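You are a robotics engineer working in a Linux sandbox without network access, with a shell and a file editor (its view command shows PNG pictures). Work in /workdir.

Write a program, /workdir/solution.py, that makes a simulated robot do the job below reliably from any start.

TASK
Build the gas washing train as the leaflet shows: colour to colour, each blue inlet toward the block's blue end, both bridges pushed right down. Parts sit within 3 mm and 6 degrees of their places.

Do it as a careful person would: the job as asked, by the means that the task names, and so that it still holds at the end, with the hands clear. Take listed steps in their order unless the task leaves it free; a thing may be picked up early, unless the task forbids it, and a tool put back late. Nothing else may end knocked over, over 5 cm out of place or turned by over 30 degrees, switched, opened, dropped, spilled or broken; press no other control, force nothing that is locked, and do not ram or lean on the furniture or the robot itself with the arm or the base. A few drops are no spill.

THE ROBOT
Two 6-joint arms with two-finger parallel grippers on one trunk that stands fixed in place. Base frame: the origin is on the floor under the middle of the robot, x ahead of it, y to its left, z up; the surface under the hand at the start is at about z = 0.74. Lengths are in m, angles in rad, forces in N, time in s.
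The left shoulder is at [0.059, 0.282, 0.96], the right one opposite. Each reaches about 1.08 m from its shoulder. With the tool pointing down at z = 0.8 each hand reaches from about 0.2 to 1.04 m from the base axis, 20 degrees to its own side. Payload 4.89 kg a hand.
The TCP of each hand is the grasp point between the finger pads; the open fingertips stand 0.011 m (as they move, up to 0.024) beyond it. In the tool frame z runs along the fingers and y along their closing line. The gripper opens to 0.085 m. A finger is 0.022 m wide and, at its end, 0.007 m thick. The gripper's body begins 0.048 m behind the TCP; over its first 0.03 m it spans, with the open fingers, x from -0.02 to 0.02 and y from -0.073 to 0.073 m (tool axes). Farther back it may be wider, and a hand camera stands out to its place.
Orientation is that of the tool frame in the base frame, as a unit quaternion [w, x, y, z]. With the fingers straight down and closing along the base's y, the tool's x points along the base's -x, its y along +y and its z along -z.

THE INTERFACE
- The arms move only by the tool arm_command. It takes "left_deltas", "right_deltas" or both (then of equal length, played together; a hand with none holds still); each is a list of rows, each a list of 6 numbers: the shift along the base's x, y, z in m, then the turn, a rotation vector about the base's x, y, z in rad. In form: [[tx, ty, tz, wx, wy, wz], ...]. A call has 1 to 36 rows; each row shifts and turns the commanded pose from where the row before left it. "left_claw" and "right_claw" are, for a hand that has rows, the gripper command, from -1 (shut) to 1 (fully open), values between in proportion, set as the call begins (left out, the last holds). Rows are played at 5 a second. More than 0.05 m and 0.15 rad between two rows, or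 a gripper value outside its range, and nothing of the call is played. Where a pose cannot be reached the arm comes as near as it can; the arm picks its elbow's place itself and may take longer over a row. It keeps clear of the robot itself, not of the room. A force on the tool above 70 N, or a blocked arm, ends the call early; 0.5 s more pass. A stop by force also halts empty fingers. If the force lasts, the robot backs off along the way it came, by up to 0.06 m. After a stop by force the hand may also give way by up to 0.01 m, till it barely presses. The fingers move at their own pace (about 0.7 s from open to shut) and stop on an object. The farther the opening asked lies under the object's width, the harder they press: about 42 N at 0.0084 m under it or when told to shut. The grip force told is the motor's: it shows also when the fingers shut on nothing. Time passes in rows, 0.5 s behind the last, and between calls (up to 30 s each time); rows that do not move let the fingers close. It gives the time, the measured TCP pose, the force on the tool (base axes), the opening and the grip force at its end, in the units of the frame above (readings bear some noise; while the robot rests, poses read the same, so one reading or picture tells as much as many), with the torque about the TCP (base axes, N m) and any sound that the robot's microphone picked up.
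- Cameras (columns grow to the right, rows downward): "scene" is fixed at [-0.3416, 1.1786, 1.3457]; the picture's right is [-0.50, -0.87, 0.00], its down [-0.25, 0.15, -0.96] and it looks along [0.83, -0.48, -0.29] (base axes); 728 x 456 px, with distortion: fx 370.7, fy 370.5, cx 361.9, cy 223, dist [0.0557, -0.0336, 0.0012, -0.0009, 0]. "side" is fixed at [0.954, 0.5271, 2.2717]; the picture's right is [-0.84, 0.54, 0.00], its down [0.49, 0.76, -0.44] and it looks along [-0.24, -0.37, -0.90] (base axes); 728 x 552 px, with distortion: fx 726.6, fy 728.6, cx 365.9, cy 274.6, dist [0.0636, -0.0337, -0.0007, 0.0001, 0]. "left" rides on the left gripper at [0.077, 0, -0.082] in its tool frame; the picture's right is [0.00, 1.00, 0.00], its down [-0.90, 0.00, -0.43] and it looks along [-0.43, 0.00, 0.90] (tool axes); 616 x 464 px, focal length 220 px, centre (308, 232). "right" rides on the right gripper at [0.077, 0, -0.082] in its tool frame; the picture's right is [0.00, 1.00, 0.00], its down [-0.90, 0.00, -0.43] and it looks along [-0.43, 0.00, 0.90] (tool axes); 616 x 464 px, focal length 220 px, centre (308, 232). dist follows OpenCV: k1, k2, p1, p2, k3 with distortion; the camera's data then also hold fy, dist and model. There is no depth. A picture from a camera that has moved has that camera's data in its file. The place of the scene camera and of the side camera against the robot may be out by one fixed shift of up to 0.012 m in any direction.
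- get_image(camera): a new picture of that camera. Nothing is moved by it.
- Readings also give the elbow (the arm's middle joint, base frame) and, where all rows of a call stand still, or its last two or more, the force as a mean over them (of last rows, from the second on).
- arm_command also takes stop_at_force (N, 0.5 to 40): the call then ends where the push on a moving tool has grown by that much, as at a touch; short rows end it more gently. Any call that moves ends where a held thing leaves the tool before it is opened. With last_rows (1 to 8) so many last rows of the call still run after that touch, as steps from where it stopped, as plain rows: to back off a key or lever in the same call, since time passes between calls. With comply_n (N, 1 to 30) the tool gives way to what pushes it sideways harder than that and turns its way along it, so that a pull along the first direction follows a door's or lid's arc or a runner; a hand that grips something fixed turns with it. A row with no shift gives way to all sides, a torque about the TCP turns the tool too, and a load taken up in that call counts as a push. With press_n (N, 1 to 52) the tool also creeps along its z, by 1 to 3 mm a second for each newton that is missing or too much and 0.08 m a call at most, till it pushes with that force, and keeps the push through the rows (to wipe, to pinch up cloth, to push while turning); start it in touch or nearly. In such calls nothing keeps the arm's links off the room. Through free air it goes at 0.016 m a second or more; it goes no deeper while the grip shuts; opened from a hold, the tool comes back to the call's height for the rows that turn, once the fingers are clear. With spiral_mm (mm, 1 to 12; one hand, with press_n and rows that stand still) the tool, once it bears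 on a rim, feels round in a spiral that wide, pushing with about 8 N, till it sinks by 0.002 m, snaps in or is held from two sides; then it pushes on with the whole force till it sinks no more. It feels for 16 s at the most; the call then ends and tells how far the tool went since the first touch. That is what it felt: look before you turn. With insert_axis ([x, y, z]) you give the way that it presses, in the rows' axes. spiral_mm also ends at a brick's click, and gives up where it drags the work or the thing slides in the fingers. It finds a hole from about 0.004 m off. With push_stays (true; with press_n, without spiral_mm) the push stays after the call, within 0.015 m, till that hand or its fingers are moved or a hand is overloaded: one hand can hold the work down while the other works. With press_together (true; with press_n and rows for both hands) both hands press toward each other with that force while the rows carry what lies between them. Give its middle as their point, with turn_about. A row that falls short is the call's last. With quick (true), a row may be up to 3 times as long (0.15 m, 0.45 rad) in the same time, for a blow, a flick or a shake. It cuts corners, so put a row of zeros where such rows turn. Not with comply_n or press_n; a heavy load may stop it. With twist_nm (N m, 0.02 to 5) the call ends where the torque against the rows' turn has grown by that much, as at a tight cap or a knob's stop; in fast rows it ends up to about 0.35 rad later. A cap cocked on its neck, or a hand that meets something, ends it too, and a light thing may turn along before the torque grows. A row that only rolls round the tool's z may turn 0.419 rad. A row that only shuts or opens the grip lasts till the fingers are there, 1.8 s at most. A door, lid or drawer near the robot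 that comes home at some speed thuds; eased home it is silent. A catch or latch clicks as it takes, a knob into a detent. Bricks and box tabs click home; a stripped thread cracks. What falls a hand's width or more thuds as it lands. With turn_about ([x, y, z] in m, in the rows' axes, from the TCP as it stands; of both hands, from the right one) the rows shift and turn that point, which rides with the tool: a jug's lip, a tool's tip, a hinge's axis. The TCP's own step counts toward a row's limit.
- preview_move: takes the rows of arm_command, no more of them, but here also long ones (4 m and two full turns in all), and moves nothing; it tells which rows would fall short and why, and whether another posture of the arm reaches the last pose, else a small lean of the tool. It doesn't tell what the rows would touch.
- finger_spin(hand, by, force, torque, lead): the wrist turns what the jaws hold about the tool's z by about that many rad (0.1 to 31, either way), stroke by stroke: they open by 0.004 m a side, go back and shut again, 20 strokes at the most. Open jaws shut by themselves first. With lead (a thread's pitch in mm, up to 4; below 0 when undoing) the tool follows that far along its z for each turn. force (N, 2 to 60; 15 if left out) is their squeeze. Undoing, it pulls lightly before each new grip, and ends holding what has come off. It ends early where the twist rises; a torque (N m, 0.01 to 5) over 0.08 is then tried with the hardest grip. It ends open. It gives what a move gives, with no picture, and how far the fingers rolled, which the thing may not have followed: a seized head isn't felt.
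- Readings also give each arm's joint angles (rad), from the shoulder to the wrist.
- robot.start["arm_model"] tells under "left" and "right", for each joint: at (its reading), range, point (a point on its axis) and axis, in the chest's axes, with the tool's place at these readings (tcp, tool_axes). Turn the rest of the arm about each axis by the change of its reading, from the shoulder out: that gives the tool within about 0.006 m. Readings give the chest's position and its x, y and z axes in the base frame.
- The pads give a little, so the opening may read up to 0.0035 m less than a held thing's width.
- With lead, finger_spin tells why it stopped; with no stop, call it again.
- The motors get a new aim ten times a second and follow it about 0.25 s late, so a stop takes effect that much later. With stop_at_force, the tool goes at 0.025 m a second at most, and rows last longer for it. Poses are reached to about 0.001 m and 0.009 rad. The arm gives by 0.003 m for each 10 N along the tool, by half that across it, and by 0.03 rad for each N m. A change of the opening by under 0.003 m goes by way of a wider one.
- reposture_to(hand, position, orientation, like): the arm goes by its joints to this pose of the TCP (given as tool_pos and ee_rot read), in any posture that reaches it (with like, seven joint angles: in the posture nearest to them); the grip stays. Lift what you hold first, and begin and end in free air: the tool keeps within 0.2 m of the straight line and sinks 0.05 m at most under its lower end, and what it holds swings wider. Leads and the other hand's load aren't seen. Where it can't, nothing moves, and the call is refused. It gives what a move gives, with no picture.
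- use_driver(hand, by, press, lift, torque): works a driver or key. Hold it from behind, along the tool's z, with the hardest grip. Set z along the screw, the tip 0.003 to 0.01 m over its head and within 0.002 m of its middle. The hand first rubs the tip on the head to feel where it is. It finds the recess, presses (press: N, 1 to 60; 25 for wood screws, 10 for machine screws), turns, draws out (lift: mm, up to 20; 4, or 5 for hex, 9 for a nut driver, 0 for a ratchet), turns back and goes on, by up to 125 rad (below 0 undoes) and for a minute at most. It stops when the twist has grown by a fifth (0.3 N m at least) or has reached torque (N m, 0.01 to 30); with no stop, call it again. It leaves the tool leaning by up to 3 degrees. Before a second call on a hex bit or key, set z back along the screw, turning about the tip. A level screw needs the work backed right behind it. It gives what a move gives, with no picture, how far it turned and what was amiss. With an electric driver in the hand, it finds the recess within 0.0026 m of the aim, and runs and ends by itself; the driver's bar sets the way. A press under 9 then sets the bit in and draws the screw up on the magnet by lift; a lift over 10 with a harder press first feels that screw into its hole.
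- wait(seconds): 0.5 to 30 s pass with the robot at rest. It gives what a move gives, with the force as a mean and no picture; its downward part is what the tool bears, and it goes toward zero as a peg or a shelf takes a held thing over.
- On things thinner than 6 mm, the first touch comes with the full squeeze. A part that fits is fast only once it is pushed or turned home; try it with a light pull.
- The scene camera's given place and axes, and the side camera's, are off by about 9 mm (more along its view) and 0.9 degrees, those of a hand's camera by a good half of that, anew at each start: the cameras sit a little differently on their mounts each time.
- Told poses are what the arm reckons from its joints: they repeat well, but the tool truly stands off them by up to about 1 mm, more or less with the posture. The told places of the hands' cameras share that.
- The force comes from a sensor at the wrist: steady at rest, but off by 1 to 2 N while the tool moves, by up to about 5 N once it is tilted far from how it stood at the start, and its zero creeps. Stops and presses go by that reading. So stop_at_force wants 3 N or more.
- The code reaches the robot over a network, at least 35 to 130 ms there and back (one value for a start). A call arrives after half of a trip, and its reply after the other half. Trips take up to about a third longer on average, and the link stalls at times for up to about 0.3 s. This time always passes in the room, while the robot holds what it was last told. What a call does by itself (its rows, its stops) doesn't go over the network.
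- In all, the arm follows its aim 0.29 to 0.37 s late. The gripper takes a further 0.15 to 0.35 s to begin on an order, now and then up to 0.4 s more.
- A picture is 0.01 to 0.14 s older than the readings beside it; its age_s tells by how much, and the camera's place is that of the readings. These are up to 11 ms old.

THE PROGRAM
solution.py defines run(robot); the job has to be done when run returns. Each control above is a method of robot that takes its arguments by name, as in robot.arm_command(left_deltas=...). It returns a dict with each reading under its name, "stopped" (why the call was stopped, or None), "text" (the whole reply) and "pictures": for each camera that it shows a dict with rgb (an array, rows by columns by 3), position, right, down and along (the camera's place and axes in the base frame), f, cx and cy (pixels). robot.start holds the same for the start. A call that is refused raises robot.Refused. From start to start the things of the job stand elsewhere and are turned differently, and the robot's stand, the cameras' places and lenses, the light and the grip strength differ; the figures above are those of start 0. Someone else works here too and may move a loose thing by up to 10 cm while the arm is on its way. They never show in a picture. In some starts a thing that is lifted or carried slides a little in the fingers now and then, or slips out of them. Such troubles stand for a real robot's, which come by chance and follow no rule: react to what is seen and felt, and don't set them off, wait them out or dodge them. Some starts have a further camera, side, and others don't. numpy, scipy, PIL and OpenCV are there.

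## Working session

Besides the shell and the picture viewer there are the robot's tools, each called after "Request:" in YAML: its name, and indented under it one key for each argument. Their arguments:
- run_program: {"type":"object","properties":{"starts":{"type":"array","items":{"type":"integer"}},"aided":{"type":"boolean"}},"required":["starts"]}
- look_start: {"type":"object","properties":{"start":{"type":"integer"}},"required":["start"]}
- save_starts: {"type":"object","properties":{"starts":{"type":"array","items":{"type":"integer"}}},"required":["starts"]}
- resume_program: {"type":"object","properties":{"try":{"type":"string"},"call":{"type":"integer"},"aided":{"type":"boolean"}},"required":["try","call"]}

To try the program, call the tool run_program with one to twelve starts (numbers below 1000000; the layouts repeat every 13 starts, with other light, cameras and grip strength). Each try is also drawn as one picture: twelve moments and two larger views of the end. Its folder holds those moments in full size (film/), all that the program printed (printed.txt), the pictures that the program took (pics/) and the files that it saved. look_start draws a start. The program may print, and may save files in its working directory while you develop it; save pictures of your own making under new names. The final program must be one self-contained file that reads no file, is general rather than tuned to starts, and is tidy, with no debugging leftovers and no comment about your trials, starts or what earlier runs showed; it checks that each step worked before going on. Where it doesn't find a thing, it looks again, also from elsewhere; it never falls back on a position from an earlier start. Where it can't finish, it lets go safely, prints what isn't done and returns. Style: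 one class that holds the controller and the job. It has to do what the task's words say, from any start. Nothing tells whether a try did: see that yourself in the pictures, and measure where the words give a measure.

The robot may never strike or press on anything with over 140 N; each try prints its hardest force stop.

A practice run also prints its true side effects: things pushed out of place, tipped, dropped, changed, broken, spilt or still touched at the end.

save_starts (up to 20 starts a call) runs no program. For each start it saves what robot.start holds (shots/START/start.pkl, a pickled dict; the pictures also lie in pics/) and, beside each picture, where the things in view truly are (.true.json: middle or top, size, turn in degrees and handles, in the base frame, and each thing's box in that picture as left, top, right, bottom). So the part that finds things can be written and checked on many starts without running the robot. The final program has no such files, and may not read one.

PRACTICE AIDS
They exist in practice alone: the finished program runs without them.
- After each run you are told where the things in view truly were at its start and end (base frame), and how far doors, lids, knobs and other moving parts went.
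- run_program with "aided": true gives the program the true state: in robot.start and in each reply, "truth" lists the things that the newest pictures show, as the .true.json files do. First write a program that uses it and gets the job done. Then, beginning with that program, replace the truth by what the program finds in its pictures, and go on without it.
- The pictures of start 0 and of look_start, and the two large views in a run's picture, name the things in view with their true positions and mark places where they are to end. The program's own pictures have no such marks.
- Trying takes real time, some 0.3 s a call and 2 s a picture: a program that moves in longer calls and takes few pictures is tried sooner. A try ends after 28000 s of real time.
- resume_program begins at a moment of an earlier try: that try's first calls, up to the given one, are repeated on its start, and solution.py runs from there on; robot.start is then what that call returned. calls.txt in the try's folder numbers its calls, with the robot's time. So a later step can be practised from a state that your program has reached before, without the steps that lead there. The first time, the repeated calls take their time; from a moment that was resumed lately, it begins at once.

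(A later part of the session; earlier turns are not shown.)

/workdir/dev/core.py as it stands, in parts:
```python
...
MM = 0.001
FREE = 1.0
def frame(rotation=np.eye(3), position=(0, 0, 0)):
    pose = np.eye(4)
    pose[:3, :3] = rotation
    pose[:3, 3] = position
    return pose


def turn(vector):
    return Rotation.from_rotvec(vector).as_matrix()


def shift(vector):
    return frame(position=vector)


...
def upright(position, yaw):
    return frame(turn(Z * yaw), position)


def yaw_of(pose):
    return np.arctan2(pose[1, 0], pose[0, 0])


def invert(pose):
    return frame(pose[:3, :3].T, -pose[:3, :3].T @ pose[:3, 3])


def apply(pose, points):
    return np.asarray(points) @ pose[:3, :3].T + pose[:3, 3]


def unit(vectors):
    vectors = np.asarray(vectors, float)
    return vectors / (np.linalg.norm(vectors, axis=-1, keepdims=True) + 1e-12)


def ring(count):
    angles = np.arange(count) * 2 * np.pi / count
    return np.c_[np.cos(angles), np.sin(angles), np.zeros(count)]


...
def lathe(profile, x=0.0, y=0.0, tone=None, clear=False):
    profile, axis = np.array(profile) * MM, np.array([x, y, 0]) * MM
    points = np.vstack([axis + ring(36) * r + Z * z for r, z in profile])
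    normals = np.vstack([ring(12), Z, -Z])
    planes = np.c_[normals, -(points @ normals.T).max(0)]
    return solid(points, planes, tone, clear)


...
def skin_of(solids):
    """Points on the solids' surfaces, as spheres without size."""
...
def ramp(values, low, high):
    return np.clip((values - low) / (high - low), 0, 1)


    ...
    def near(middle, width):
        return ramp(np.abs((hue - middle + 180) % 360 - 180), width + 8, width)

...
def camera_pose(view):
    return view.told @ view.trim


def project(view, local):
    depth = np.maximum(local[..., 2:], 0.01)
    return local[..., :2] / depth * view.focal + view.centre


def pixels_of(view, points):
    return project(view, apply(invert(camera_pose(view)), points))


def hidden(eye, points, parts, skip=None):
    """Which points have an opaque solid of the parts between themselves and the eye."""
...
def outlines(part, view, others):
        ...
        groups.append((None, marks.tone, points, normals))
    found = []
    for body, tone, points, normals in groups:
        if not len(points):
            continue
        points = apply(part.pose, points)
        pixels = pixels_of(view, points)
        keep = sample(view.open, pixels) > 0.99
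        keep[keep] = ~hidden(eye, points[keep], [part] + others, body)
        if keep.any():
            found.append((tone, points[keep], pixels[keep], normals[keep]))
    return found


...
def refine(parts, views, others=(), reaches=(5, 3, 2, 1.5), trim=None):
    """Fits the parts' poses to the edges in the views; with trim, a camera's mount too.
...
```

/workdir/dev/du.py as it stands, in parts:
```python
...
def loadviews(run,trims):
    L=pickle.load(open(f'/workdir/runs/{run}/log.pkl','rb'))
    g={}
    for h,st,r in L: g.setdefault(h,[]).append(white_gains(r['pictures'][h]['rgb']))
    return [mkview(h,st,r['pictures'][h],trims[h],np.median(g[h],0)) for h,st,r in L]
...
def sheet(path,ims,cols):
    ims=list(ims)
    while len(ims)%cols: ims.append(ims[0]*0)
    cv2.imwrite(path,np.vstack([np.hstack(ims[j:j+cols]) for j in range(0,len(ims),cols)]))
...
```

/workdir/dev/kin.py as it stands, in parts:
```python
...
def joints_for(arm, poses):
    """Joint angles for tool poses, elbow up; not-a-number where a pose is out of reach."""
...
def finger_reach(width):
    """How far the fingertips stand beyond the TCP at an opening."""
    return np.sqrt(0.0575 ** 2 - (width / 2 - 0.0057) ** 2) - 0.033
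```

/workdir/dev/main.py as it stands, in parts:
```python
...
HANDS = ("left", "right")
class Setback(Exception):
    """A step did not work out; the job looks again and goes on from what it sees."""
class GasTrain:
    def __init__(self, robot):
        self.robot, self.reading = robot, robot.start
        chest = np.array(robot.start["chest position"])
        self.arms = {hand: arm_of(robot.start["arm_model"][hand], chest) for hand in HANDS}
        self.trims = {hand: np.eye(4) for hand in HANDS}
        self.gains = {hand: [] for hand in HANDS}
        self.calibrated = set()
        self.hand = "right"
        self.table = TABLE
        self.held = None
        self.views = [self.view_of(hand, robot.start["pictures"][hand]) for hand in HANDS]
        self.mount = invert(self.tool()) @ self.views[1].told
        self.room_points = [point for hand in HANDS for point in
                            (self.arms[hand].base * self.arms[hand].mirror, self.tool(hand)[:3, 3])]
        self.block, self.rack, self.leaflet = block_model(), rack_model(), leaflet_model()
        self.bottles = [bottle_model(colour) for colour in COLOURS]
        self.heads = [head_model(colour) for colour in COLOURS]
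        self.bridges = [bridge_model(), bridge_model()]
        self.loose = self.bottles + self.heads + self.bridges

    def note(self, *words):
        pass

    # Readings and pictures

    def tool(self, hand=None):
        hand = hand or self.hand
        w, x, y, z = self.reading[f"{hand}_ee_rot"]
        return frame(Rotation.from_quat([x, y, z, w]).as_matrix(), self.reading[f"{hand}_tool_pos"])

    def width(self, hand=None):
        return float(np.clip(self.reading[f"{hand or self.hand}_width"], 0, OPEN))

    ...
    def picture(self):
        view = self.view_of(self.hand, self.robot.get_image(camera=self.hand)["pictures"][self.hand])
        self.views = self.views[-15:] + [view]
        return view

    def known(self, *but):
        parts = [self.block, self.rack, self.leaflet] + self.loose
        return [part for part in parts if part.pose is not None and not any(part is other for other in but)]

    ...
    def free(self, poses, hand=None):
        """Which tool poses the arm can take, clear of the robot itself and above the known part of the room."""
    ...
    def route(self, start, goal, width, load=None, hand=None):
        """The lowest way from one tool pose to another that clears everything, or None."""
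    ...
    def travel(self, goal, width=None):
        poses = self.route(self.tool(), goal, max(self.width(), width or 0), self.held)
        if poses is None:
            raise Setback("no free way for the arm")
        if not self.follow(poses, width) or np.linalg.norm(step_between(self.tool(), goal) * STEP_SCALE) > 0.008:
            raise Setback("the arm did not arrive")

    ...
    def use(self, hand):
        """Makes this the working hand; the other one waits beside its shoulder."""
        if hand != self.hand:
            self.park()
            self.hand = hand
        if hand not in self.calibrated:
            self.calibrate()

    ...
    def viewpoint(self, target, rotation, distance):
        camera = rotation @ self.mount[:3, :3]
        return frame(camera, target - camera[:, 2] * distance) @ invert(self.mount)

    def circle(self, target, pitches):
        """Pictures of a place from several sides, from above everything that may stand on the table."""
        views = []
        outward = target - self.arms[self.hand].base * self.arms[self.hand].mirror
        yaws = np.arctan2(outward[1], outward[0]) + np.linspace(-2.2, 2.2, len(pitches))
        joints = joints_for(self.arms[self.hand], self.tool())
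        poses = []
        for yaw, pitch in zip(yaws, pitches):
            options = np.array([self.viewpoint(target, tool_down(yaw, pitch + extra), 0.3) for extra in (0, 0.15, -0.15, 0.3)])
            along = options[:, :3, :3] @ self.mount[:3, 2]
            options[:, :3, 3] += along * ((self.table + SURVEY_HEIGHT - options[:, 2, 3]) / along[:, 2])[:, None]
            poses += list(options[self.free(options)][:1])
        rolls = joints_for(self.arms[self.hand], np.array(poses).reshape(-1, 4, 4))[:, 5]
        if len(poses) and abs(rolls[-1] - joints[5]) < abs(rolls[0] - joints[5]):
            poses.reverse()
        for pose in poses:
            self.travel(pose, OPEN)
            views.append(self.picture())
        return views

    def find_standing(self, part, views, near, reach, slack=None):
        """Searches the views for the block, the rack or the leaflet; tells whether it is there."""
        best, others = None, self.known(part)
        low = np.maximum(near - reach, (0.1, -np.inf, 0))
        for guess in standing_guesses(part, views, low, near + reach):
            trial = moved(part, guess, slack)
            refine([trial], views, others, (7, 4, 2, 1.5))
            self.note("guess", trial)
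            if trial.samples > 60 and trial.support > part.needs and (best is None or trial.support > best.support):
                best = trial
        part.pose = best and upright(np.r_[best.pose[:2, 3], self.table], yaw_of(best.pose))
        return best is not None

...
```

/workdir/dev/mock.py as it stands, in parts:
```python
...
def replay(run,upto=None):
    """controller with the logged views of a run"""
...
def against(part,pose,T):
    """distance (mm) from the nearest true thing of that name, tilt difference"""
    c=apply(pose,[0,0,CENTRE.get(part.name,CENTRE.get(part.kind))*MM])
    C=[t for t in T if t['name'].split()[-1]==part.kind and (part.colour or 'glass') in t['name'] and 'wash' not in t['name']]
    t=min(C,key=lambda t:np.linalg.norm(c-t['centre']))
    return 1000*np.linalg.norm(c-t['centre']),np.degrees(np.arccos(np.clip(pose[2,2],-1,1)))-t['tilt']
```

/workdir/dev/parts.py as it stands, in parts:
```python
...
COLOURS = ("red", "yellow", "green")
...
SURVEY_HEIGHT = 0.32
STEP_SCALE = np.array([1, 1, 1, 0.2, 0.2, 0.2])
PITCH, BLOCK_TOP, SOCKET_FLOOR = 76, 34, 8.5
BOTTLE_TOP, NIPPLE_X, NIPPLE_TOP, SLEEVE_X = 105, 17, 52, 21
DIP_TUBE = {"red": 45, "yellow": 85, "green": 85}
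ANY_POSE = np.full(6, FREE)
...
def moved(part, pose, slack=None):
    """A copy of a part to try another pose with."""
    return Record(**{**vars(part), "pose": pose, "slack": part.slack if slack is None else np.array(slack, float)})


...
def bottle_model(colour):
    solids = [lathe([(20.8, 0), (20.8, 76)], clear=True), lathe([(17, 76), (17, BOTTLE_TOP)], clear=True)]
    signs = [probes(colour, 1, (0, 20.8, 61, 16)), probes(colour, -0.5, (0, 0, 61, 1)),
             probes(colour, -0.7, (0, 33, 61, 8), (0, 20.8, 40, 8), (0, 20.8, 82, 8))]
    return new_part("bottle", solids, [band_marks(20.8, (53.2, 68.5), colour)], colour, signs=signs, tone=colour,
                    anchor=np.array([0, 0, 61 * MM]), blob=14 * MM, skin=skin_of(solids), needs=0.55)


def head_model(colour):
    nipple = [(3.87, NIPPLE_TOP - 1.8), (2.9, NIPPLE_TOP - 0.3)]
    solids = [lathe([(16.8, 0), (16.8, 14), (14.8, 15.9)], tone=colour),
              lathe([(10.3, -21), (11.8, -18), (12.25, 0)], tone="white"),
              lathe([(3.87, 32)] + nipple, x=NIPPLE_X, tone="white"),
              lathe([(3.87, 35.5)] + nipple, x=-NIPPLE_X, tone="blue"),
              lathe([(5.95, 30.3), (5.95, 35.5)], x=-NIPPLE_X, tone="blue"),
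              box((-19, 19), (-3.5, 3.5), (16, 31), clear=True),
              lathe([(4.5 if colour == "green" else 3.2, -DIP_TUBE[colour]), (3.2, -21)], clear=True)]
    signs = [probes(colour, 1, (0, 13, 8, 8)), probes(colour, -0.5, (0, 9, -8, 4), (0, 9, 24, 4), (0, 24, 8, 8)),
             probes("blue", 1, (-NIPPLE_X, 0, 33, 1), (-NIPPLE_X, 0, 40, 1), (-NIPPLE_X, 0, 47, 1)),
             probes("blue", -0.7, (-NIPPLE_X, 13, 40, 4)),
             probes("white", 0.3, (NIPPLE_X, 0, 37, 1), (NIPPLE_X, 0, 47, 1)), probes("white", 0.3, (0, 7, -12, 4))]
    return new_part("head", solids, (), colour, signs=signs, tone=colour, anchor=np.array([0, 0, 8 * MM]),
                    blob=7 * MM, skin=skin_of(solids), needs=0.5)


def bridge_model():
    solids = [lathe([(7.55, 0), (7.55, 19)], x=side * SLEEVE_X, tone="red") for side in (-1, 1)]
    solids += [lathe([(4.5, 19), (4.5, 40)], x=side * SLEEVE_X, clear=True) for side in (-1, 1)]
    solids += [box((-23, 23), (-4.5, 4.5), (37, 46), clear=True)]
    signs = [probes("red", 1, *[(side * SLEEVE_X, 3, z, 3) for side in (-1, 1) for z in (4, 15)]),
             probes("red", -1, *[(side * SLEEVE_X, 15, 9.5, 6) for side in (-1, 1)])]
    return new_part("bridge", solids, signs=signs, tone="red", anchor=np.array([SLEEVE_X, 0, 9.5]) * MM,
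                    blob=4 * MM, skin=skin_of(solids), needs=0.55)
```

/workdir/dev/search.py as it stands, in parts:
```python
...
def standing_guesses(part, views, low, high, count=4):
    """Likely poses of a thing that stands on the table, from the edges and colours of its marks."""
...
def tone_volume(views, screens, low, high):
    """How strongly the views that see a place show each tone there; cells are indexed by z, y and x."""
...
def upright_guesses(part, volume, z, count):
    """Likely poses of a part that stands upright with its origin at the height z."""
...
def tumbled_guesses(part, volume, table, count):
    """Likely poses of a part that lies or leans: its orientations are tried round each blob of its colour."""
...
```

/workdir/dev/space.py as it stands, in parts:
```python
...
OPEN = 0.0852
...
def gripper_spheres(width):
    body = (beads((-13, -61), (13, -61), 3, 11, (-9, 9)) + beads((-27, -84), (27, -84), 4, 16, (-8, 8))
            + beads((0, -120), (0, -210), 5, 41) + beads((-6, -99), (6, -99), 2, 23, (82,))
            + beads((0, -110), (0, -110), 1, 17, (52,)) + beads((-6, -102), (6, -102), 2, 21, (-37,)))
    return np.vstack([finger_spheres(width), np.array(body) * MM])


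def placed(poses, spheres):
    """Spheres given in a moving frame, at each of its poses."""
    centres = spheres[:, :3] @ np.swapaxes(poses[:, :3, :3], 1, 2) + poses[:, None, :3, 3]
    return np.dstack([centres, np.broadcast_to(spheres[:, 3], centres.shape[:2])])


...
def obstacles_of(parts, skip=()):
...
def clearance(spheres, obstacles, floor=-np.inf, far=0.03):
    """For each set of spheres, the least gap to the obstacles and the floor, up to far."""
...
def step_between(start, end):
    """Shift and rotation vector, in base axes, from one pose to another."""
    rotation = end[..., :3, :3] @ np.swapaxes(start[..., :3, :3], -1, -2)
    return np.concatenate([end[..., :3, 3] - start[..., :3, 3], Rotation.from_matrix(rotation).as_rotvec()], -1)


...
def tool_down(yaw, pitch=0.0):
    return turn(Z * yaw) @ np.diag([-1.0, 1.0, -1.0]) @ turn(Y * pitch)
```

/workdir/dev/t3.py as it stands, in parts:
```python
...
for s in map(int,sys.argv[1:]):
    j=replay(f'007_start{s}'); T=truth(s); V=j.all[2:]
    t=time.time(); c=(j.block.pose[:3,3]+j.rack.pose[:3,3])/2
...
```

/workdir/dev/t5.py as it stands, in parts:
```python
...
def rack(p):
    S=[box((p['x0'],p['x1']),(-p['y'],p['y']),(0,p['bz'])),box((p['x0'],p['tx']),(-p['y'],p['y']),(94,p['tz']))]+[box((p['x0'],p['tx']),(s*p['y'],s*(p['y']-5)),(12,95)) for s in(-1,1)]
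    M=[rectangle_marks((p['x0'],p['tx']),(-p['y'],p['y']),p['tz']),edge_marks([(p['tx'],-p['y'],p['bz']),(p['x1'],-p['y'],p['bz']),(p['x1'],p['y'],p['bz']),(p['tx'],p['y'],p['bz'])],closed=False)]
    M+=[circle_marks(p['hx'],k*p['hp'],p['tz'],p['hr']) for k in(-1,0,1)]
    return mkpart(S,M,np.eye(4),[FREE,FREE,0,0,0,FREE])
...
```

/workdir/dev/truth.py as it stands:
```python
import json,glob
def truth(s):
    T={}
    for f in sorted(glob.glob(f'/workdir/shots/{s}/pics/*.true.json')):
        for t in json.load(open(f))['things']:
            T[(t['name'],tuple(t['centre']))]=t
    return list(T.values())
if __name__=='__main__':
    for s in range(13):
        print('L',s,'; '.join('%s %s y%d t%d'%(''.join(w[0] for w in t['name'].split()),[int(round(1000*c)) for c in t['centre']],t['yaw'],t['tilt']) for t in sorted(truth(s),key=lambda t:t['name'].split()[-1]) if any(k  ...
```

```bash
cd /workdir; python3 - <<'EOF'
p='/workdir/dev/parts.py'; s=open(p).read()
s=s.replace('''solids = [lathe([(20.8, 0), (20.8, 76)], clear=True), lathe([(17, 76), (17, BOTTLE_TOP)], clear=True)]''','''solids = [lathe([(20.8, 0), (20.8, 76)]), lathe([(17, 76), (17, BOTTLE_TOP)])]''')
s=s.replace("skin=skin_of(solids), needs=0.55)\n\n\ndef head_model","skin=skin_of(solids), needs=0.45,\n                    entries=(0.036,))\n\n\ndef head_model")
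s=s.replace("blob=7 * MM, skin=skin_of(solids), needs=0.5)","blob=7 * MM, skin=skin_of(solids), needs=0.52, entries=((DIP_TUBE[colour] + 14) * MM, 0.028))")
s=s.replace("blob=4 * MM, skin=skin_of(solids), needs=0.55)","blob=4 * MM, skin=skin_of(solids), needs=0.6, entries=(0.024,))")
s=s.replace("STEP_SCALE =","BACK_OFF = 0.075\nBRIDGE_SEAT = 35.5\nSTEP_SCALE =")
open(p,'w').write(s)
p='/workdir/dev/core.py'; s=open(p).read()
s=s.replace('''def invert(pose):
    return frame(pose[:3, :3].T, -pose[:3, :3].T @ pose[:3, 3])''','''def tilt_of(pose):
    return np.arccos(np.clip(pose[2, 2], -1, 1))


def invert(pose):
    return np.linalg.inv(pose)''')
s=s.replace("keep[keep] = ~hidden(eye, points[keep], [part] + others, body)","keep[keep] = ~hidden(eye, points[keep], others + [part] * (part.kind != \"bottle\"), body)")
open(p,'w').write(s)
EOF
cat >> dev/space.py <<'EOF'


def handle(part, held, width, azimuths, options, fits=True):
    """Ways to grip a round piece of a part, as tool poses in the part's frame.

    An option is a tilt from the part's axis, the place (x, z) of the grip, how far the fingertips
    reach past it, how far the pads stand aside, and a cost. Grips that foul the part are left out."""
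    poses, frames, costs = [], [], []
    for (tilt, x, z, depth, aside, cost), azimuth, side in itertools.product(options, azimuths, (0, np.pi)):
        grip = upright((x * MM, 0, z * MM), np.radians(azimuth))
        reach = (aside * MM, 0, depth * MM - finger_reach(width))
        poses.append(grip @ frame(turn(Y * np.radians(tilt + 180))) @ upright(reach, side))
        frames.append(grip)
        costs.append(cost)
    poses = np.array(poses)
    rest = obstacles_of([moved(part, np.eye(4))], [part.solids[index] for index in held])
    gaps = clearance(placed(poses, gripper_spheres(width)), rest)
    for back in (0, 0.015, 0.03, 0.05):
        gaps = np.minimum(gaps, clearance(placed(poses @ shift(-Z * back), gripper_spheres(width + 8 * MM)), rest))
    keep = gaps > 1.2 * MM
    costs = np.array(costs) + 0.5 * ramp(gaps, 4 * MM, 0)
    return Record(width=width, poses=poses[keep], frames=np.array(frames)[keep], costs=costs[keep], fits=fits)


def handles_of(part):
    """A part's grips; those without .fits only serve to stand it up or to move it aside."""
    around = np.arange(0, 360, 10)
    if part.kind == "bottle":
        options = [(tilt, 0, z, 9, 0, cost) for tilt in (0, 12, 24, 36, 48, 60, 90) for z, cost in ((60, 0), (66, 0.1))]
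        return [handle(part, (0,), 0.0416, around[::2], options)]
    if part.kind == "head":
        options = [(0, 0, 8, 5.5, 0, 0), (12, 0, 9.5, 5, 0, 0.1)]
        options += [(tilt, 0, 9, 5.5, 0, 0.1) for tilt in (24, 35, 45, 55, 65)]
        options += [(tilt, 0, 8, 7, 0, 0.1) for tilt in (75, 90, 105, 120)]
        return [handle(part, (0,), 0.0336, around, options)]
    bow = [(tilt, 0, 41, 7, 0, tilt / 30) for tilt in (0, 12, 24)]
    leaning = [(tilt, 0, 41, 7, 0, 0) for tilt in (0, 15, 30, 45)]
    sleeve = [(tilt, x, 12, 5, 0, 0.3) for tilt in (15, 30, 45, 60, 90) for x in (-SLEEVE_X, SLEEVE_X)]
    both = [(tilt, 0, 10, 4.5, 0, 0.2) for tilt in (0, 15, 30, 75, 90)]
    both += [(45, 0, 11.5, 0, aside, 0.2) for aside in (-3, 3)]
    return [handle(part, (4,), 0.009, (0, 180), bow), handle(part, (4,), 0.009, (0, 180), leaning, False),
            handle(part, (0, 1), 0.0151, (0, 180), sleeve, False), handle(part, (0, 1), 0.0571, (90, 270), both, False)]


def tightness(gaps):
    """The cost of passing things at these gaps."""
    return np.where(gaps > 1 * MM, 2 * ramp(gaps, 9 * MM, 0) ** 2, np.inf)


def lean_of(poses):
    return np.arccos(np.clip(-poses[..., 2, 2], -1, 1))
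EOF
python3 - <<'EOF'
p='/workdir/dev/main.py'; s=open(p).read()
a=s.index('    def find_standing'); 
s=s[:a]+'''    def close_ups(self, part, count=2):
        """Pictures of a part from nearby, from different sides."""
        target, arm = apply(part.pose, part.anchor), self.arms[self.hand]
        options = itertools.product(np.radians(np.arange(0, 360, 20)), (-0.15, 0.1, 0.35), (0.19, 0.235, 0.29))
        poses = np.array([self.viewpoint(target, tool_down(yaw, pitch), distance) for yaw, pitch, distance in options])
        poses = poses[self.free(poses) & (poses[:, 2, 3] > self.table + 0.145)]
        poses = poses[self.gaps(poses, obstacles_of(self.known()), self.width()) > 0.025]
        eyes = (poses @ self.mount)[:, :3, 3]
        spots = apply(part.pose, np.vstack([sign.points for sign in part.signs if sign.weight > 0]))
        spots[:, 2] += 3 * MM
        costs = np.array([3 * hidden(eye, spots, self.known(part)).mean() + 6 * np.linalg.norm(eye - target)
                          for eye in eyes])
        sights = unit(eyes - target)
        costs += 2 * ramp(sights[:, 2] if len(poses) else 0, 0.8, 1)
        views = []
        while len(views) < count and np.isfinite(costs).any():
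            index = np.argmin(costs + 0.25 * np.abs(joints_for(arm, poses) - joints_for(arm, self.tool())).max(1))
            costs[index] = np.inf
            if self.route(self.tool(), poses[index], self.width()) is not None:
                self.travel(poses[index])
                views.append(self.picture())
                costs += 3 * ramp(sights @ sights[index], 0.7, 0.95)
        return views

    def find_standing(self, part, views, near, reach, slack=None):
        """Searches the views for the block, the rack or the leaflet; tells whether it is there."""
        trials = [moved(part, guess, slack) for guess in
                  standing_guesses(part, views, np.maximum(near - reach, (0.1, -np.inf, 0)), near + reach)]
        for trial in trials:
            trial.pose[2, 3] = self.table
            refine([trial], views, self.known(part), (7, 4, 2, 1.5))
        best = max(trials, key=lambda trial: trial.support * (trial.samples > 100), default=None)
        self.note("standing", best)
        if best is None or best.samples <= 100 or best.support < part.needs:
            return False
        part.pose = upright(np.r_[best.pose[:2, 3], self.table], yaw_of(best.pose))
        return True

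    def fitted(self, part, guess, views, reaches=(4, 2.5, 1.5, 1.5)):
        """The part's pose that suits the views best near a guess, with .support 0 if it cannot lie there."""
        others = self.known(part)
        stands = part.kind == "bottle" and tilt_of(guess) < 0.02
        slack = ANY_POSE if part.kind != "bottle" else (FREE, FREE, 0.7 * MM, 0, 0, 0) if stands else (FREE,) * 5 + (0,)
        trial = moved(part, guess, slack)
        refine([trial], views, others, reaches)
        sunk = clearance(placed(trial.pose[None], part.skin), [], self.table)[0] < -4 * MM
        if sunk or trial.samples < 25 or tilt_of(trial.pose) > 2.2:
            trial.support = 0.0
        return trial

    def find_loose(self, parts, views, near, reach):
        """Searches the views round a place for these parts; those that are not there lose their pose."""
        earlier = [part.pose for part in parts]
        for part in parts:
            part.pose = None
        volume = tone_volume(views, self.known(), np.r_[near[:2] - reach, self.table + 2 * MM],
                             np.r_[near[:2] + reach, self.table + 0.175])
        for part, before in zip(parts, earlier):
            guesses = [pose for pose in [before] + self.seats(part) if pose is not None]
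            if part.kind == "bottle":
                guesses += upright_guesses(part, volume, self.table, 2)
            elif part.kind == "head":
                guesses += upright_guesses(part, volume, self.table + 0.1, 1)
                guesses += upright_guesses(part, volume, self.table + (SOCKET_FLOOR + BOTTLE_TOP) * MM, 1)
            guesses += tumbled_guesses(part, volume, self.table, 12 if part.kind == "bridge" else 3)
            trials = [self.fitted(part, guess, views) for guess in guesses]
            trials = [trial for trial in trials if trial.support > part.needs and self.apart(trial, self.known())]
            if part.kind == "bridge" and all(bridge.pose is None for bridge in self.bridges):
                trials = [trial for trial in trials if any(self.apart(trial, [other]) for other in trials)] or trials
            best = max(trials, key=lambda trial: trial.support * min(trial.samples / 150, 1) ** 0.3, default=None)
            part.pose = best and best.pose
            self.note("found", best or part)

    def apart(self, part, others):
        """Whether none of the part's coloured pieces lies inside an opaque piece of another thing."""
        spots = apply(part.pose, [body.centre for body in part.solids if body.tone == part.tone] or [part.anchor])
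        thin = [body for other in others for body in other.solids if body.clear]
        return clearance(np.pad(spots, ((0, 0), (0, 1)))[None], obstacles_of(others, thin))[0] > 3 * MM

    def calibrate(self):
        """Finds how the camera really sits on the hand, from the block seen from several sides."""
        views = self.circle(self.block.pose[:3, 3] + Z * BLOCK_TOP * MM, (0.2, -0.15, 0.2, -0.15, 0.2))
        trial, trim = moved(self.block, self.block.pose, (FREE, FREE, FREE, 0, 0, FREE)), self.trims[self.hand]
        refine([trial], views, self.known(self.block), (12, 8, 5, 3, 2, 1.5), trim)
        if abs(trial.pose[2, 3] - self.table) < 3 * MM:
            trial.pose[2, 3], trial.slack[2] = self.table, 0
        refine([trial], views, self.known(self.block), (2, 1.5, 1.5), trim)
        self.note("calibrated", trial, step_between(np.eye(4), trim), len(views))
        if trial.support < 0.75 or len(views) < 3:
            trim[:] = np.eye(4)
            raise Setback("the block is not where it was seen")
        self.block.pose, self.table = trial.pose, trial.pose[2, 3]
        self.calibrated.add(self.hand)

    def find_block(self):
        """Looks for the block with both hands, if need be turning them and moving them to other places."""
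        rough = (FREE, FREE, 0.01, 0.02, 0.02, FREE)
        for yaw in (None, 0.0, -1.2, 1.2, -2.4, 2.4):
            for hand in HANDS[::-1]:
                self.hand = hand
                pose = frame(tool_down(yaw or 0), np.r_[self.tool()[:2, 3], self.table + SURVEY_HEIGHT + 0.06])
                if yaw is not None and self.route(self.tool(), pose, OPEN) is not None:
                    self.travel(pose)
                view = self.picture()
                if self.find_standing(self.block, [view], view.told[:3, 3], 0.75, rough):
                    return
        raise Setback("the block is not to be seen")

    def survey(self):
        """Finds everything afresh, from above the block and the rack and, if parts are missing, from elsewhere."""
        self.views = []
        if self.hand in self.calibrated:
            self.circle(self.block.pose[:3, 3], (0.1, 0, 0.1, 0))
        if not self.views or not self.find_standing(self.block, self.views, self.block.pose[:3, 3], 0.3):
            self.calibrated.clear()
            self.find_block()
            self.views = []
            hand = min(HANDS, key=lambda hand: np.linalg.norm(self.shoulder(hand) - self.block.pose[:3, 3]))
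            self.hand = HANDS[hand == "left"]
            self.use(hand)
        middle = self.block.pose[:3, 3]
        if self.find_standing(self.rack, self.views, middle, 0.6):
            self.circle(self.rack.pose[:3, 3] + Z * 0.03, (0, 0, 0, 0))
            self.find_standing(self.rack, self.views, self.rack.pose[:3, 3], 0.15)
            middle = (middle + self.rack.pose[:3, 3]) / 2
        self.find_standing(self.leaflet, self.views, middle, 0.8)
        last_seen = [part.pose for part in self.loose]
        self.find_loose(self.loose, self.views, middle, 0.55)
        places = [pose[:3, 3] for part, pose in zip(self.loose, last_seen) if part.pose is None and pose is not None]
        for place in places + list(middle + ring(4) * 0.2):
            missing = [part for part in self.loose if part.pose is None]
            if missing:
                views = self.circle(np.r_[place[:2], self.table], (0.1, 0, 0.1, 0))
                self.find_loose(missing, views or self.views, place, 0.35)
        self.table_points += [part.pose[:3, 3] for part in self.known()]

    def inspect(self, part):
        """Measures a part from close by, and makes sure that its neighbours are still where they were."""
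        views = self.close_ups(part)
        for other in self.known(part):
            if np.linalg.norm(other.pose[:3, 3] - part.pose[:3, 3]) < 0.22 and other is not self.leaflet:
                trial = moved(other, other.pose, (2 * MM,) * 3 + (0.02,) * 3)
                refine([trial], views, self.known(other), (2, 1.5))
                if trial.samples > 60 and trial.support < 0.25:
                    raise Setback(f"the {other.name} has moved")
        before = part.pose
        best = self.fitted(part, before, views, (7, 4, 2.5, 1.5, 1.5))
        self.note("inspect", best)
        if best.support > part.needs + 0.1:
            part.pose = best.pose
        else:
            self.find_loose([part], views, apply(before, part.anchor), 0.14)
        if part.pose is None:
            part.pose = before
            raise Setback(f"the {part.name} is not where it was")
        return views

    # Where the parts belong

    def seats(self, part):
        """The poses in which a part is in its place; a bridge has one for each pair of heads."""
        if part.kind != "bridge":
            height = SOCKET_FLOOR + BOTTLE_TOP * (part.kind == "head")
            return [self.block.pose @ shift(np.array([(COLOURS.index(part.colour) - 1) * PITCH, 0, height]) * MM)]
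        seats = []
        for first, second in zip(self.heads, self.heads[1:]):
            if self.entered(first) and self.entered(second):
                outlet, inlet = (apply(head.pose, np.array([x, 0, NIPPLE_TOP]) * MM)
                                 for head, x in ((first, NIPPLE_X), (second, -NIPPLE_X)))
                seats.append(upright((outlet + inlet) / 2 - Z * (NIPPLE_TOP - BRIDGE_SEAT) * MM,
                                     np.arctan2(*(inlet - outlet)[1::-1])))
        return seats

    def seat(self, part):
        """The place that a part is in or, failing that, the first one that is vacant."""
        seats = self.seats(part)
        if part.kind == "bridge":
            other = self.bridges[part is self.bridges[0]]
            seats = [seat for seat in seats if not near_pose(other.pose, seat)]
        return min(seats, key=lambda seat: not near_pose(part.pose, seat), default=None)

    def entered(self, part):
        return near_pose(part.pose, self.seat(part))

    def errors(self, part):
        """How far a part is off its place: sideways, in height, in tilt and in its turn."""
        offset = invert(self.seat(part)) @ part.pose
        period = {"bottle": 1e-6, "head": 2 * np.pi, "bridge": np.pi}[part.kind]
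        return np.array([np.hypot(*offset[:2, 3]), abs(offset[2, 3]), tilt_of(offset),
                         abs((yaw_of(offset) + period / 2) % period - period / 2)])

    def in_place(self, part):
        limits = np.array([2 * MM, 1.6 * MM, 0.04, 0.035]) * (1.4 if part.adjusted else 1)
        return self.entered(part) and np.all(self.errors(part) < limits)

    # Planning

    def exits(self, part):
        """Ways, as lists of shifts, by which a part comes free of what it rests on or stands in."""
        obstacles, axis = obstacles_of(self.known(part)), part.pose[:3, 2]
        skin = placed(part.pose[None], part.skin)
        resting = np.array([clearance(skin, [obstacle])[0] for obstacle in obstacles])
        standing = tilt_of(part.pose) < 0.3
        held = standing and resting.min() < -2.5 * MM
        ways = [[axis * 0.15]] if held else [[Z * 0.15], [unit(axis + Z) * 0.15]]
        ways += [[Z * 0.006, Z * 0.006 + out * far, Z * 0.15 + out * far] for far in (0.025, 0.06)
                 for out in ([axis] * (not standing) + list(ring(8))) * (not held)]
        found = []
        for way in ways:
            shifts = np.vstack([np.linspace(a, b, int(np.linalg.norm(b - a) / 0.005) + 2)[1:]
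                                for a, b in zip([0 * Z] + way, way)])
            skin = placed(np.array([shift(step) @ part.pose for step in shifts]), part.skin)
            gaps = np.array([clearance(skin, [obstacle]) for obstacle in obstacles])
            allowed = np.where(held & (resting < -2.5 * MM), -1, np.minimum(resting - 1.5 * MM, 1.5 * MM))
            clear = np.flatnonzero((gaps.min(0) > 0.012) & (shifts[:, 2] > 0.03))
            end = clear[0] + 1 if len(clear) else len(shifts)
            scraping = np.max(allowed[:, None] - gaps[:, :end], initial=0)
            found.append(Record(shifts=shifts[:end], cost=0.3 * len(way) + scraping / (2 * MM)))
        return sorted(found, key=lambda way: way.cost)[:4]

    def stroke_costs(self, hand, poses, width, opening, shifts, obstacles):
        """What it costs to reach these gripping poses with open fingers and to move from them with shut ones."""
        costs = np.where(lean_of(poses) < 1.2, lean_of(poses) ** 2, np.inf)
        gaps = np.ones(len(poses))
        stations = [(poses @ shift(-Z * back), opening) for back in (0, BACK_OFF, 0.02, 0.045)]
        stations += [(shift(step) @ poses, width) for step in [0 * Z] + list(shifts[::-max(len(shifts) // 4, 1)])]
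        for station, gape in stations:
            live = np.flatnonzero(np.isfinite(costs) & (gaps > 1 * MM))
            costs[live[~self.free(station[live], hand)]] = np.inf
            live = live[np.isfinite(costs[live])]
            gaps[live] = np.minimum(gaps[live], self.gaps(station[live], obstacles, gape, hand))
        return costs + tightness(gaps)

    def picks(self, part, hand, handles, exits):
        """The grips by which a hand can take a part where it is, the best first."""
        obstacles, picks = obstacles_of(self.known(part)), []
        for grip in handles:
            poses, best = part.pose @ grip.poses, {}
            for way, (spare, extra) in itertools.product(exits, ((0.016, 0), (0.008, 0.4))):
                open_ = np.array([index for index in range(len(poses))
                                  if index not in best or best[index].cost > grip.costs[index] + way.cost + extra + 1.2], int)
                costs = self.stroke_costs(hand, poses[open_], grip.width, grip.width + spare, way.shifts, obstacles)
                for index, cost in zip(open_, costs + grip.costs[open_] + way.cost + extra):
                    if cost < (best[index].cost if index in best else np.inf):
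                        best[index] = Record(part=part, hand=hand, cost=cost, width=grip.width, exit=way.shifts,
                                             opening=grip.width + spare, grip=invert(grip.poses[index]),
                                             basis=grip.frames[index], fits=grip.fits)
            picks += best.values()
        for pick in picks:
            pick.cost += sum(1.5 for tried in part.failed if np.abs(tried - pick.grip)[:3, :3].max() < 0.35)
        return sorted(picks, key=lambda pick: pick.cost)

    def pairings(self, picks, goals, goal_costs, entry):
        """Yields (pick, goal) for which the part can also be put down, the cheapest first."""
        if not picks or not len(goals):
            return
        part, hand = picks[0].part, picks[0].hand
        skip = [bottle.solids[1] for bottle in self.bottles if part.kind == "head" and bottle.colour == part.colour]
        obstacles = obstacles_of(self.known(part), skip)
        poses = (goals[None] @ invert(np.array([pick.grip for pick in picks]))[:, None]).reshape(-1, 4, 4)
        base = (np.array([pick.cost for pick in picks])[:, None] + goal_costs).ravel()
        widths = np.repeat([pick.width for pick in picks], len(goals))
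        order = np.argsort(base + lean_of(poses) ** 2)
        order = order[lean_of(poses[order]) < 1.2]
        shifts = np.linspace(0, entry, 5)[1:, None] * Z
        for first in range(0, min(len(order), 6000), 500):
            batch = order[first:first + 500]
            costs = base[batch]
            for width in np.unique(widths[batch]):
                same = widths[batch] == width
                costs[same] += self.stroke_costs(hand, poses[batch[same]], width, width + 0.01, shifts, obstacles)
            for index in np.argsort(costs)[:min(np.isfinite(costs).sum(), 25)]:
                pick, goal = divmod(batch[index], len(goals))
                yield Record(**{**vars(picks[pick]), "cost": costs[index], "goal": goals[goal], "entry": entry})

    def connected(self, plan):
        """Whether the arm has a free way from lifting the part to above its goal."""
        start = shift(plan.exit[-1]) @ plan.part.pose @ invert(plan.grip)
        goal = shift(Z * plan.entry) @ plan.goal @ invert(plan.grip)
        return self.route(start, goal, plan.width, plan, plan.hand) is not None

    def plan_fitting(self, part, picks):
        """A plan that takes the part to its place; a head may go in turned, to be set right afterwards."""
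        yaws = np.arange(0, 2 * np.pi, np.pi if part.kind == "bridge" else np.pi / 12)
        goals = np.array([self.seat(part) @ upright((0, 0, 0), yaw) for yaw in yaws])
        costs = (part.kind == "head") * (yaws > 0) * (0.8 - 0.1 * np.cos(yaws))
        plans = self.pairings([pick for pick in picks if pick.fits][:80], goals, costs, part.entries[0])
        return next((plan for plan in itertools.islice(plans, 40) if self.connected(plan)), None)

    def resting_places(self, part):
        """Poses on the table, among the things known to stand on it, in which a part can be left."""
        corners = np.array(self.table_points)[:, :2]
        sides = ConvexHull(corners).equations
        spots = np.array(list(itertools.product(*(np.arange(low, high, 0.035) for low, high in
                                                  zip(corners.min(0), corners.max(0))))))
        spots = spots[(spots @ sides[:, :2].T + sides[:, 2]).max(1) < -0.04]
        rotation = np.eye(3)
        if part.kind == "head":
            axis = part.pose[:3, 2]
            level = unit(axis * (1, 1, 0)) + Z * (0.0 if part.colour == "red" else 0.14)
            rotation = Rotation.align_vectors([unit(level)], [axis])[0].as_matrix() @ part.pose[:3, :3]
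        rest = frame(rotation, -rotation @ part.anchor * (1, 1, 0) - Z * (part.skin[:, :3] @ rotation[2]).min())
        poses = np.array([upright((x, y, self.table), yaw) @ rest for x, y in spots for yaw in np.arange(12) * np.pi / 6])
        poses = poses.reshape(-1, 4, 4)
        gaps = clearance(placed(poses, part.skin[::4]), obstacles_of(self.known(part)), far=0.07)
        return poses[gaps > 0.025], 2 * ramp(gaps[gaps > 0.025], 0.07, 0.025)

    def plan_setting_down(self, part, picks, onward):
        """A plan that moves a part to a free spot; with onward, one from where it can be fitted."""
        poses, costs = self.resting_places(part)
        costs = costs + self.chance.uniform(0, 0.5, len(costs))
        chosen = np.argsort(costs)[:150]
        start, plans, seen = part.pose, [], []
        for plan in itertools.islice(self.pairings(picks[:40], poses[chosen], costs[chosen], 0.04), 120):
            if any(np.array_equal(plan.goal, goal) for goal in seen) or not (self.held or self.connected(plan)):
                continue
            seen.append(plan.goal)
            if not onward:
                return plan
            part.pose = plan.goal
            after = self.plan_fitting(part, self.picks(part, self.hand, part.handles[:1], self.exits(part)[:1]))
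            part.pose = start
            if after:
                plan.cost += after.cost
                plans.append(plan)
            if len(plans) > 4 or len(seen) > 30:
                break
        return min(plans, key=lambda plan: plan.cost, default=None)

    def plan(self, part):
        """The next transfer that brings a part nearer to its place: (plan, whether it ends there)."""
        hands, exits = (self.hand, HANDS[self.hand == "left"]), self.exits(part)
        for hand in hands:
            picks = self.picks(part, hand, part.handles, exits)
            direct = self.plan_fitting(part, picks)
            if direct and direct.cost < 4.5:
                return direct, True
            detour = self.plan_setting_down(part, picks, True)
            if direct and (not detour or direct.cost < detour.cost):
                return direct, True
            if detour:
                return detour, False
        blockers = [other for other in self.loose if other.pose is not None and not self.entered(other)
                    and np.linalg.norm(other.pose[:3, 3] - part.pose[:3, 3]) < 0.15]
        blockers.sort(key=lambda other: np.linalg.norm(other.pose[:3, 3] - part.pose[:3, 3]))
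        for other, hand in itertools.product(blockers, hands):
            plan = self.plan_setting_down(other, self.picks(other, hand, other.handles, self.exits(other)), False)
            if plan:
                return plan, False
        raise Setback(f"the {part.name} cannot be gripped")
'''
s=s.replace('''        self.loose = self.bottles + self.heads + self.bridges
''','''        self.loose = self.bottles + self.heads + self.bridges
        for part in self.loose:
            part.handles, part.failed, part.adjusted = handles_of(part), [], 0
        self.table_points = []
        self.chance = np.random.default_rng(0)
''')
s=s.replace("self.arms[hand].base * self.arms[hand].mirror","self.shoulder(hand)").replace("self.arms[self.hand].base * self.arms[self.hand].mirror","self.shoulder()")
s=s.replace('''    def width(self, hand=None):''','''    def shoulder(self, hand=None):
        arm = self.arms[hand or self.hand]
        return arm.base * arm.mirror

    def width(self, hand=None):''')
open(p,'w').write(s)
open('/workdir/dev/space.py','a').write('''

def near_pose(pose, seat):
    """Whether a part has found its way into a place, though it may not sit right yet."""
    if pose is None or seat is None:
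        return False
    offset = invert(seat) @ pose
    return np.hypot(*offset[:2, 3]) < 5 * MM and abs(offset[2, 3]) < 14 * MM and tilt_of(offset) < 0.2
''')
EOF
cat > dev/t4.py <<'EOF'
import sys; sys.path.insert(0,'dev')
from mock import *
from truth import truth
import os
for s in map(int,sys.argv[1:]):
    j=replay(f'007_start{s}'); T=truth(s); V=j.all[2:]; j.note=lambda *a:None
    f=f'v/poses{s}.pkl'
    if not os.path.exists(f):
        j.find_loose(j.loose,V,(j.block.pose[:3,3]+j.rack.pose[:3,3])/2,.55); pickle.dump([p.pose for p in j.loose],open(f,'wb'))
        print('L',s,['-' if p.pose is None else '%.0f,%.0f'%against(p,p.pose,T) for p in j.loose])
    for p,q in zip(j.loose,pickle.load(open(f,'rb'))): p.pose=q
    j.table_points=[p.pose[:3,3] for p in j.known()]; j.room_points.append(j.shoulder('left')+(.3,0,0))
    out=[]
    for p in j.loose:
        for k in range(4):
            if p.pose is None: break
            t=time.time()
            try: pl,fin=j.plan(p)
            except Setback as e: out.append('!!'+str(e)); break
            G=invert(pl.grip)
            out.append('%s%s %s c%.1f l%.0f/%.0f o%.0f%s%s'%(pl.part.name[0]+pl.part.kind[:2],'' if fin else '~',pl.hand[0],pl.cost,np.degrees(lean_of(pl.part.pose@G)),np.degrees(lean_of(pl.goal@G)),(pl.opening-pl.width)*1000,
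               ' turn' if fin and p.kind=='head' and abs(yaw_of(invert(j.seat(p))@pl.goal))>.01 else '',' %.0fs'%(time.time()-t) if time.time()-t>3 else ''))
            pl.part.pose=j.seat(p) if fin else pl.goal
            if fin: break
    print('L',s,' | '.join(out),flush=True)
EOF
python3 dev/t4.py 0 1 2 3 4 5 6 7 8 9 10 11 2>&1 | tail -40
```

```text
L 0 ['2,0', '2,0', '2,0', '2,-0', '2,-0', '2,1', '2,3', '26,-24']
Traceback (most recent call last):
  File "/workdir/dev/t4.py", line 18, in <module>
    try: pl,fin=j.plan(p)
                ~~~~~~^^^
  File "/workdir/dev/main.py", line 517, in plan
    direct = self.plan_fitting(part, picks)
  File "/workdir/dev/main.py", line 467, in plan_fitting
    goals = np.array([self.seat(part) @ upright((0, 0, 0), yaw) for yaw in yaws])
                      ~~~~~~~~~~~~~~~~^~~~~~~~~~~~~~~~~~~~~~~~~
ValueError: matmul: Input operand 0 does not have enough dimensions (has 0, gufunc core with signature (n?,k),(k,m?)->(n?,m?) requires 1)
```

```bash
cd /workdir; sed -i "s/except Setback as e: out.append('!!'+str(e)); break/except Setback as e: out.append('!!'+str(e)); p.pose=j.seat(p); break/; s/^    print('L',s,' | '/    print('L',s,' | '/" dev/t4.py; sed -i "s/            if fin: break/            if fin: break\n        else: p.pose=j.seat(p)/" dev/t4.py; timeout 550 python3 dev/t4.py 0 1 2 3 4 5 6 7 8 9 10 11 2>&1 | tail -40
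```

```text
L 0 rbo r c0.5 l0/0 o16 | ybo r c0.5 l0/0 o16 | gbo r c0.5 l0/0 o16 | bbr~ r c4.6 l48/45 o16 6s | !!the red head cannot be gripped | yhe r c2.7 l16/65 o16 turn | !!the green head cannot be gripped | bbr r c0.3 l0/0 o16 | !!the bridge cannot be gripped
L 1 ['1,0', '2,0', '1,0', '2,-1', '2,0', '1,-1', '2,0', '2,0']
L 1 rbo r c0.5 l0/0 o16 | ybo r c0.5 l0/0 o16 | gbo r c0.5 l0/0 o16 | bbr~ r c1.0 l15/15 o16 7s | bbr~ r c4.1 l45/45 o16 7s | bbr~ r c0.3 l0/0 o16 7s | bbr~ r c0.3 l0/0 o16 7s | yhe r c1.3 l0/0 o16 | !!the green head cannot be gripped | bbr r c0.3 l0/0 o16 | bbr r c0.3 l0/0 o16
L 2 ['2,0', '2,0', '2,0', '3,1', '2,0', '3,1', '2,0', '2,1']
L 2 rbo r c0.5 l0/0 o16 | ybo r c0.5 l0/0 o16 | gbo r c0.5 l0/0 o16 | rhe~ l c3.1 l40/30 o16 25s | rhe~ r c2.8 l30/30 o16 42s | rhe~ r c3.0 l30/30 o16 45s | rhe~ r c2.8 l30/30 o16 43s | yhe r c1.2 l0/0 o16 | ghe~ r c4.8 l10/11 o16 12s | ghe r c3.1 l28/55 o16 turn | bbr r c0.5 l0/0 o16 | bbr~ r c1.9 l1/0 o16 9s | bbr r c0.3 l0/0 o16
L 3 ['2,0', '3,0', '2,0', '3,1', '3,-1', '3,-1', '2,1', '3,1']
L 3 rbo r c0.5 l0/0 o16 | ybo~ r c1.1 l0/0 o16 32s | ybo r c0.5 l0/0 o16 | gbo r c0.5 l0/0 o16 | rhe r c1.0 l1/0 o16 | yhe r c2.2 l57/24 o16 | !!the green head cannot be gripped | bbr~ r c4.7 l44/45 o16 8s | bbr r c0.3 l0/0 o16 | bbr r c0.4 l1/0 o16
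L 4 ['2,0', '1,0', '1,0', '3,-0', '2,0', '3,0', '1,1', '2,3']
L 4 rbo r c0.5 l0/0 o16 | ybo r c0.5 l0/0 o16 | gbo r c0.5 l0/0 o16 | !!the red head cannot be gripped | yhe r c1.5 l12/12 o16 | ghe r c1.2 l0/0 o16 | bbr r c0.8 l1/0 o16 | bbr~ r c2.0 l14/15 o16 8s | bbr r c0.3 l0/0 o16
L 5 ['2,0', '1,0', '1,0', '1,-0', '1,-1', '1,-0', '1,1', '2,2']
L 5 rbo r c0.5 l0/0 o16 | ybo r c0.5 l0/0 o16 | gbo r c0.5 l0/0 o16 | rhe~ r c3.3 l31/30 o16 20s | rhe~ r c3.3 l30/30 o16 20s | rhe~ r c3.2 l30/30 o16 19s | rhe~ r c3.2 l30/30 o16 20s | yhe~ r c2.8 l7/7 o16 11s | yhe r c1.9 l27/55 o16 | bbr~ r c0.5 l1/0 o16 8s | !!the green head cannot be gripped | bbr r c0.3 l0/0 o16 | !!the bridge cannot be gripped
```

```bash
cd /workdir; cat > dev/t5.py <<'EOF'
import sys; sys.path.insert(0,'dev')
from mock import *
h=head_model('red'); H=handles_of(h)[0]
tab={}
for P,F,c in zip(H.poses,H.frames,H.costs):
    az=int(round(np.degrees(yaw_of(F))))%360; t=int(round(np.degrees(lean_of(P))))
    tab.setdefault(az,set()).add(t)
for az in range(0,190,10): print(az,sorted(tab.get(az,[])))
for k in (bottle_model('red'),bridge_model()):
  for H in handles_of(k): print(k.kind,H.width,len(H.poses),sorted({int(round(np.degrees(lean_of(P)))) for P in H.poses}))
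for s in range(6):
    P=pickle.load(open(f'v/poses{s}.pkl','rb'))
    print(s,['tilt %.0f xz %.0f'%(np.degrees(tilt_of(p)),np.degrees(np.arcsin(p[2,0]))) for p in P[3:6]])
EOF
python3 dev/t5.py; sed -n 1,7p dev/models0.py
```

```text
0 [0, 12, 24, 35, 45, 55, 65, 75, 90, 105, 120]
10 [0, 12, 24, 35, 45, 55, 65, 75, 90, 105, 120]
20 [0, 12, 24, 35, 45, 55, 65, 75, 90, 105, 120]
30 [0, 12, 24, 35, 45, 55, 65, 75, 90, 105, 120]
40 [120]
50 [120]
60 []
70 []
80 []
90 []
100 []
110 []
120 []
130 [120]
140 [120]
150 [0, 12, 24, 35, 45, 55, 65, 75, 90, 105, 120]
160 [0, 12, 24, 35, 45, 55, 65, 75, 90, 105, 120]
170 [0, 12, 24, 35, 45, 55, 65, 75, 90, 105, 120]
180 [0, 12, 24, 35, 45, 55, 65, 75, 90, 105, 120]
bottle 0.0416 504 [0, 12, 24, 36, 48, 60, 90]
bridge 0.009 12 [0, 12, 24]
bridge 0.009 16 [0, 15, 30, 45]
bridge 0.0151 40 [15, 30, 45, 60, 90]
bridge 0.0571 28 [0, 15, 30, 45, 75, 90]
0 ['tilt 90 xz -43', 'tilt 79 xz -74', 'tilt 82 xz -77']
1 ['tilt 89 xz -49', 'tilt 0 xz 0', 'tilt 72 xz -53']
2 ['tilt 81 xz -42', 'tilt 0 xz 0', 'tilt 85 xz 52']
3 ['tilt 1 xz 0', 'tilt 81 xz -76', 'tilt 83 xz 34']
4 ['tilt 90 xz 38', 'tilt 0 xz -0', 'tilt 0 xz 0']
5 ['tilt 90 xz 34', 'tilt 82 xz 57', 'tilt 81 xz -58']
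from du import *
def block0():
    H=34
    marks=[edge_marks([(-106,-38,H),(122,-38,H),(122,38,H),(-106,38,H)],closed=False),edge_marks([(-106.2,-35,H),(-106.2,35,H)],'blue',closed=False,step=3)]
    for k,c in zip((-1,0,1),('red','yellow','green')):
        marks+=[circle_marks(k*76,0,H,21.5),circle_marks(k*76,-29.7,H,5.2,c,16)]
    return mkpart([box((-126,122),(-38,38),(0,H))],marks,np.eye(4),[FREE,FREE,FREE,0,0,FREE])
```

```bash
cd /workdir; cat > dev/t6.py <<'EOF'
import sys; sys.path.insert(0,'dev')
from du import *
from space import *
trims=pickle.load(open('v/trim5.pkl','rb'))
V=loadviews('004_start5',trims)
P=pickle.load(open('v/poses5.pkl','rb'))
ims=[]
def plane(v,pose,x0,x1,z0,z1,k=7):
    xs,zs=np.meshgrid(np.arange(x0,x1,1/k),np.arange(z1,z0,-1/k))
    pts=apply(pose,np.dstack([xs,0*xs,zs])*MM)
    im=cv2.remap(v.image,pixels_of(v,pts).astype('f4'),None,cv2.INTER_CUBIC)
    im=np.clip((im-im.mean())*1.5+130,0,255)[...,::-1].astype('u1').copy()
    for x in range(-30,31,10): cv2.line(im,(int((x-x0)*k),0),(int((x-x0)*k),8),(0,255,255))
    for z in range(0,60,10): cv2.line(im,(0,int((z1-z)*k)),(8,int((z1-z)*k)),(0,255,255))
    return im
for part,pose in((head_model('red'),P[3]),(head_model('yellow'),P[4]),(bridge_model(),P[6]),(bridge_model(),P[7])):
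    part.pose=pose
    def q(v):
        l=apply(invert(camera_pose(v)),pose[:3,3]); px=project(v,l); e=unit(camera_pose(v)[:3,3]-pose[:3,3])
        return abs(e@pose[:3,1])**2/np.linalg.norm(l)*(l[2]>0)*(30<px[0]<590)*(30<px[1]<290)
    U=sorted(V,key=q)[::-1]; refine([part],U[:6])
    for v in U[:2]: ims.append(plane(v,part.pose,-33,33,-8,58))
sheet('v/a.png',ims,4)
EOF
python3 dev/t6.py
```

```text
(no output)
```

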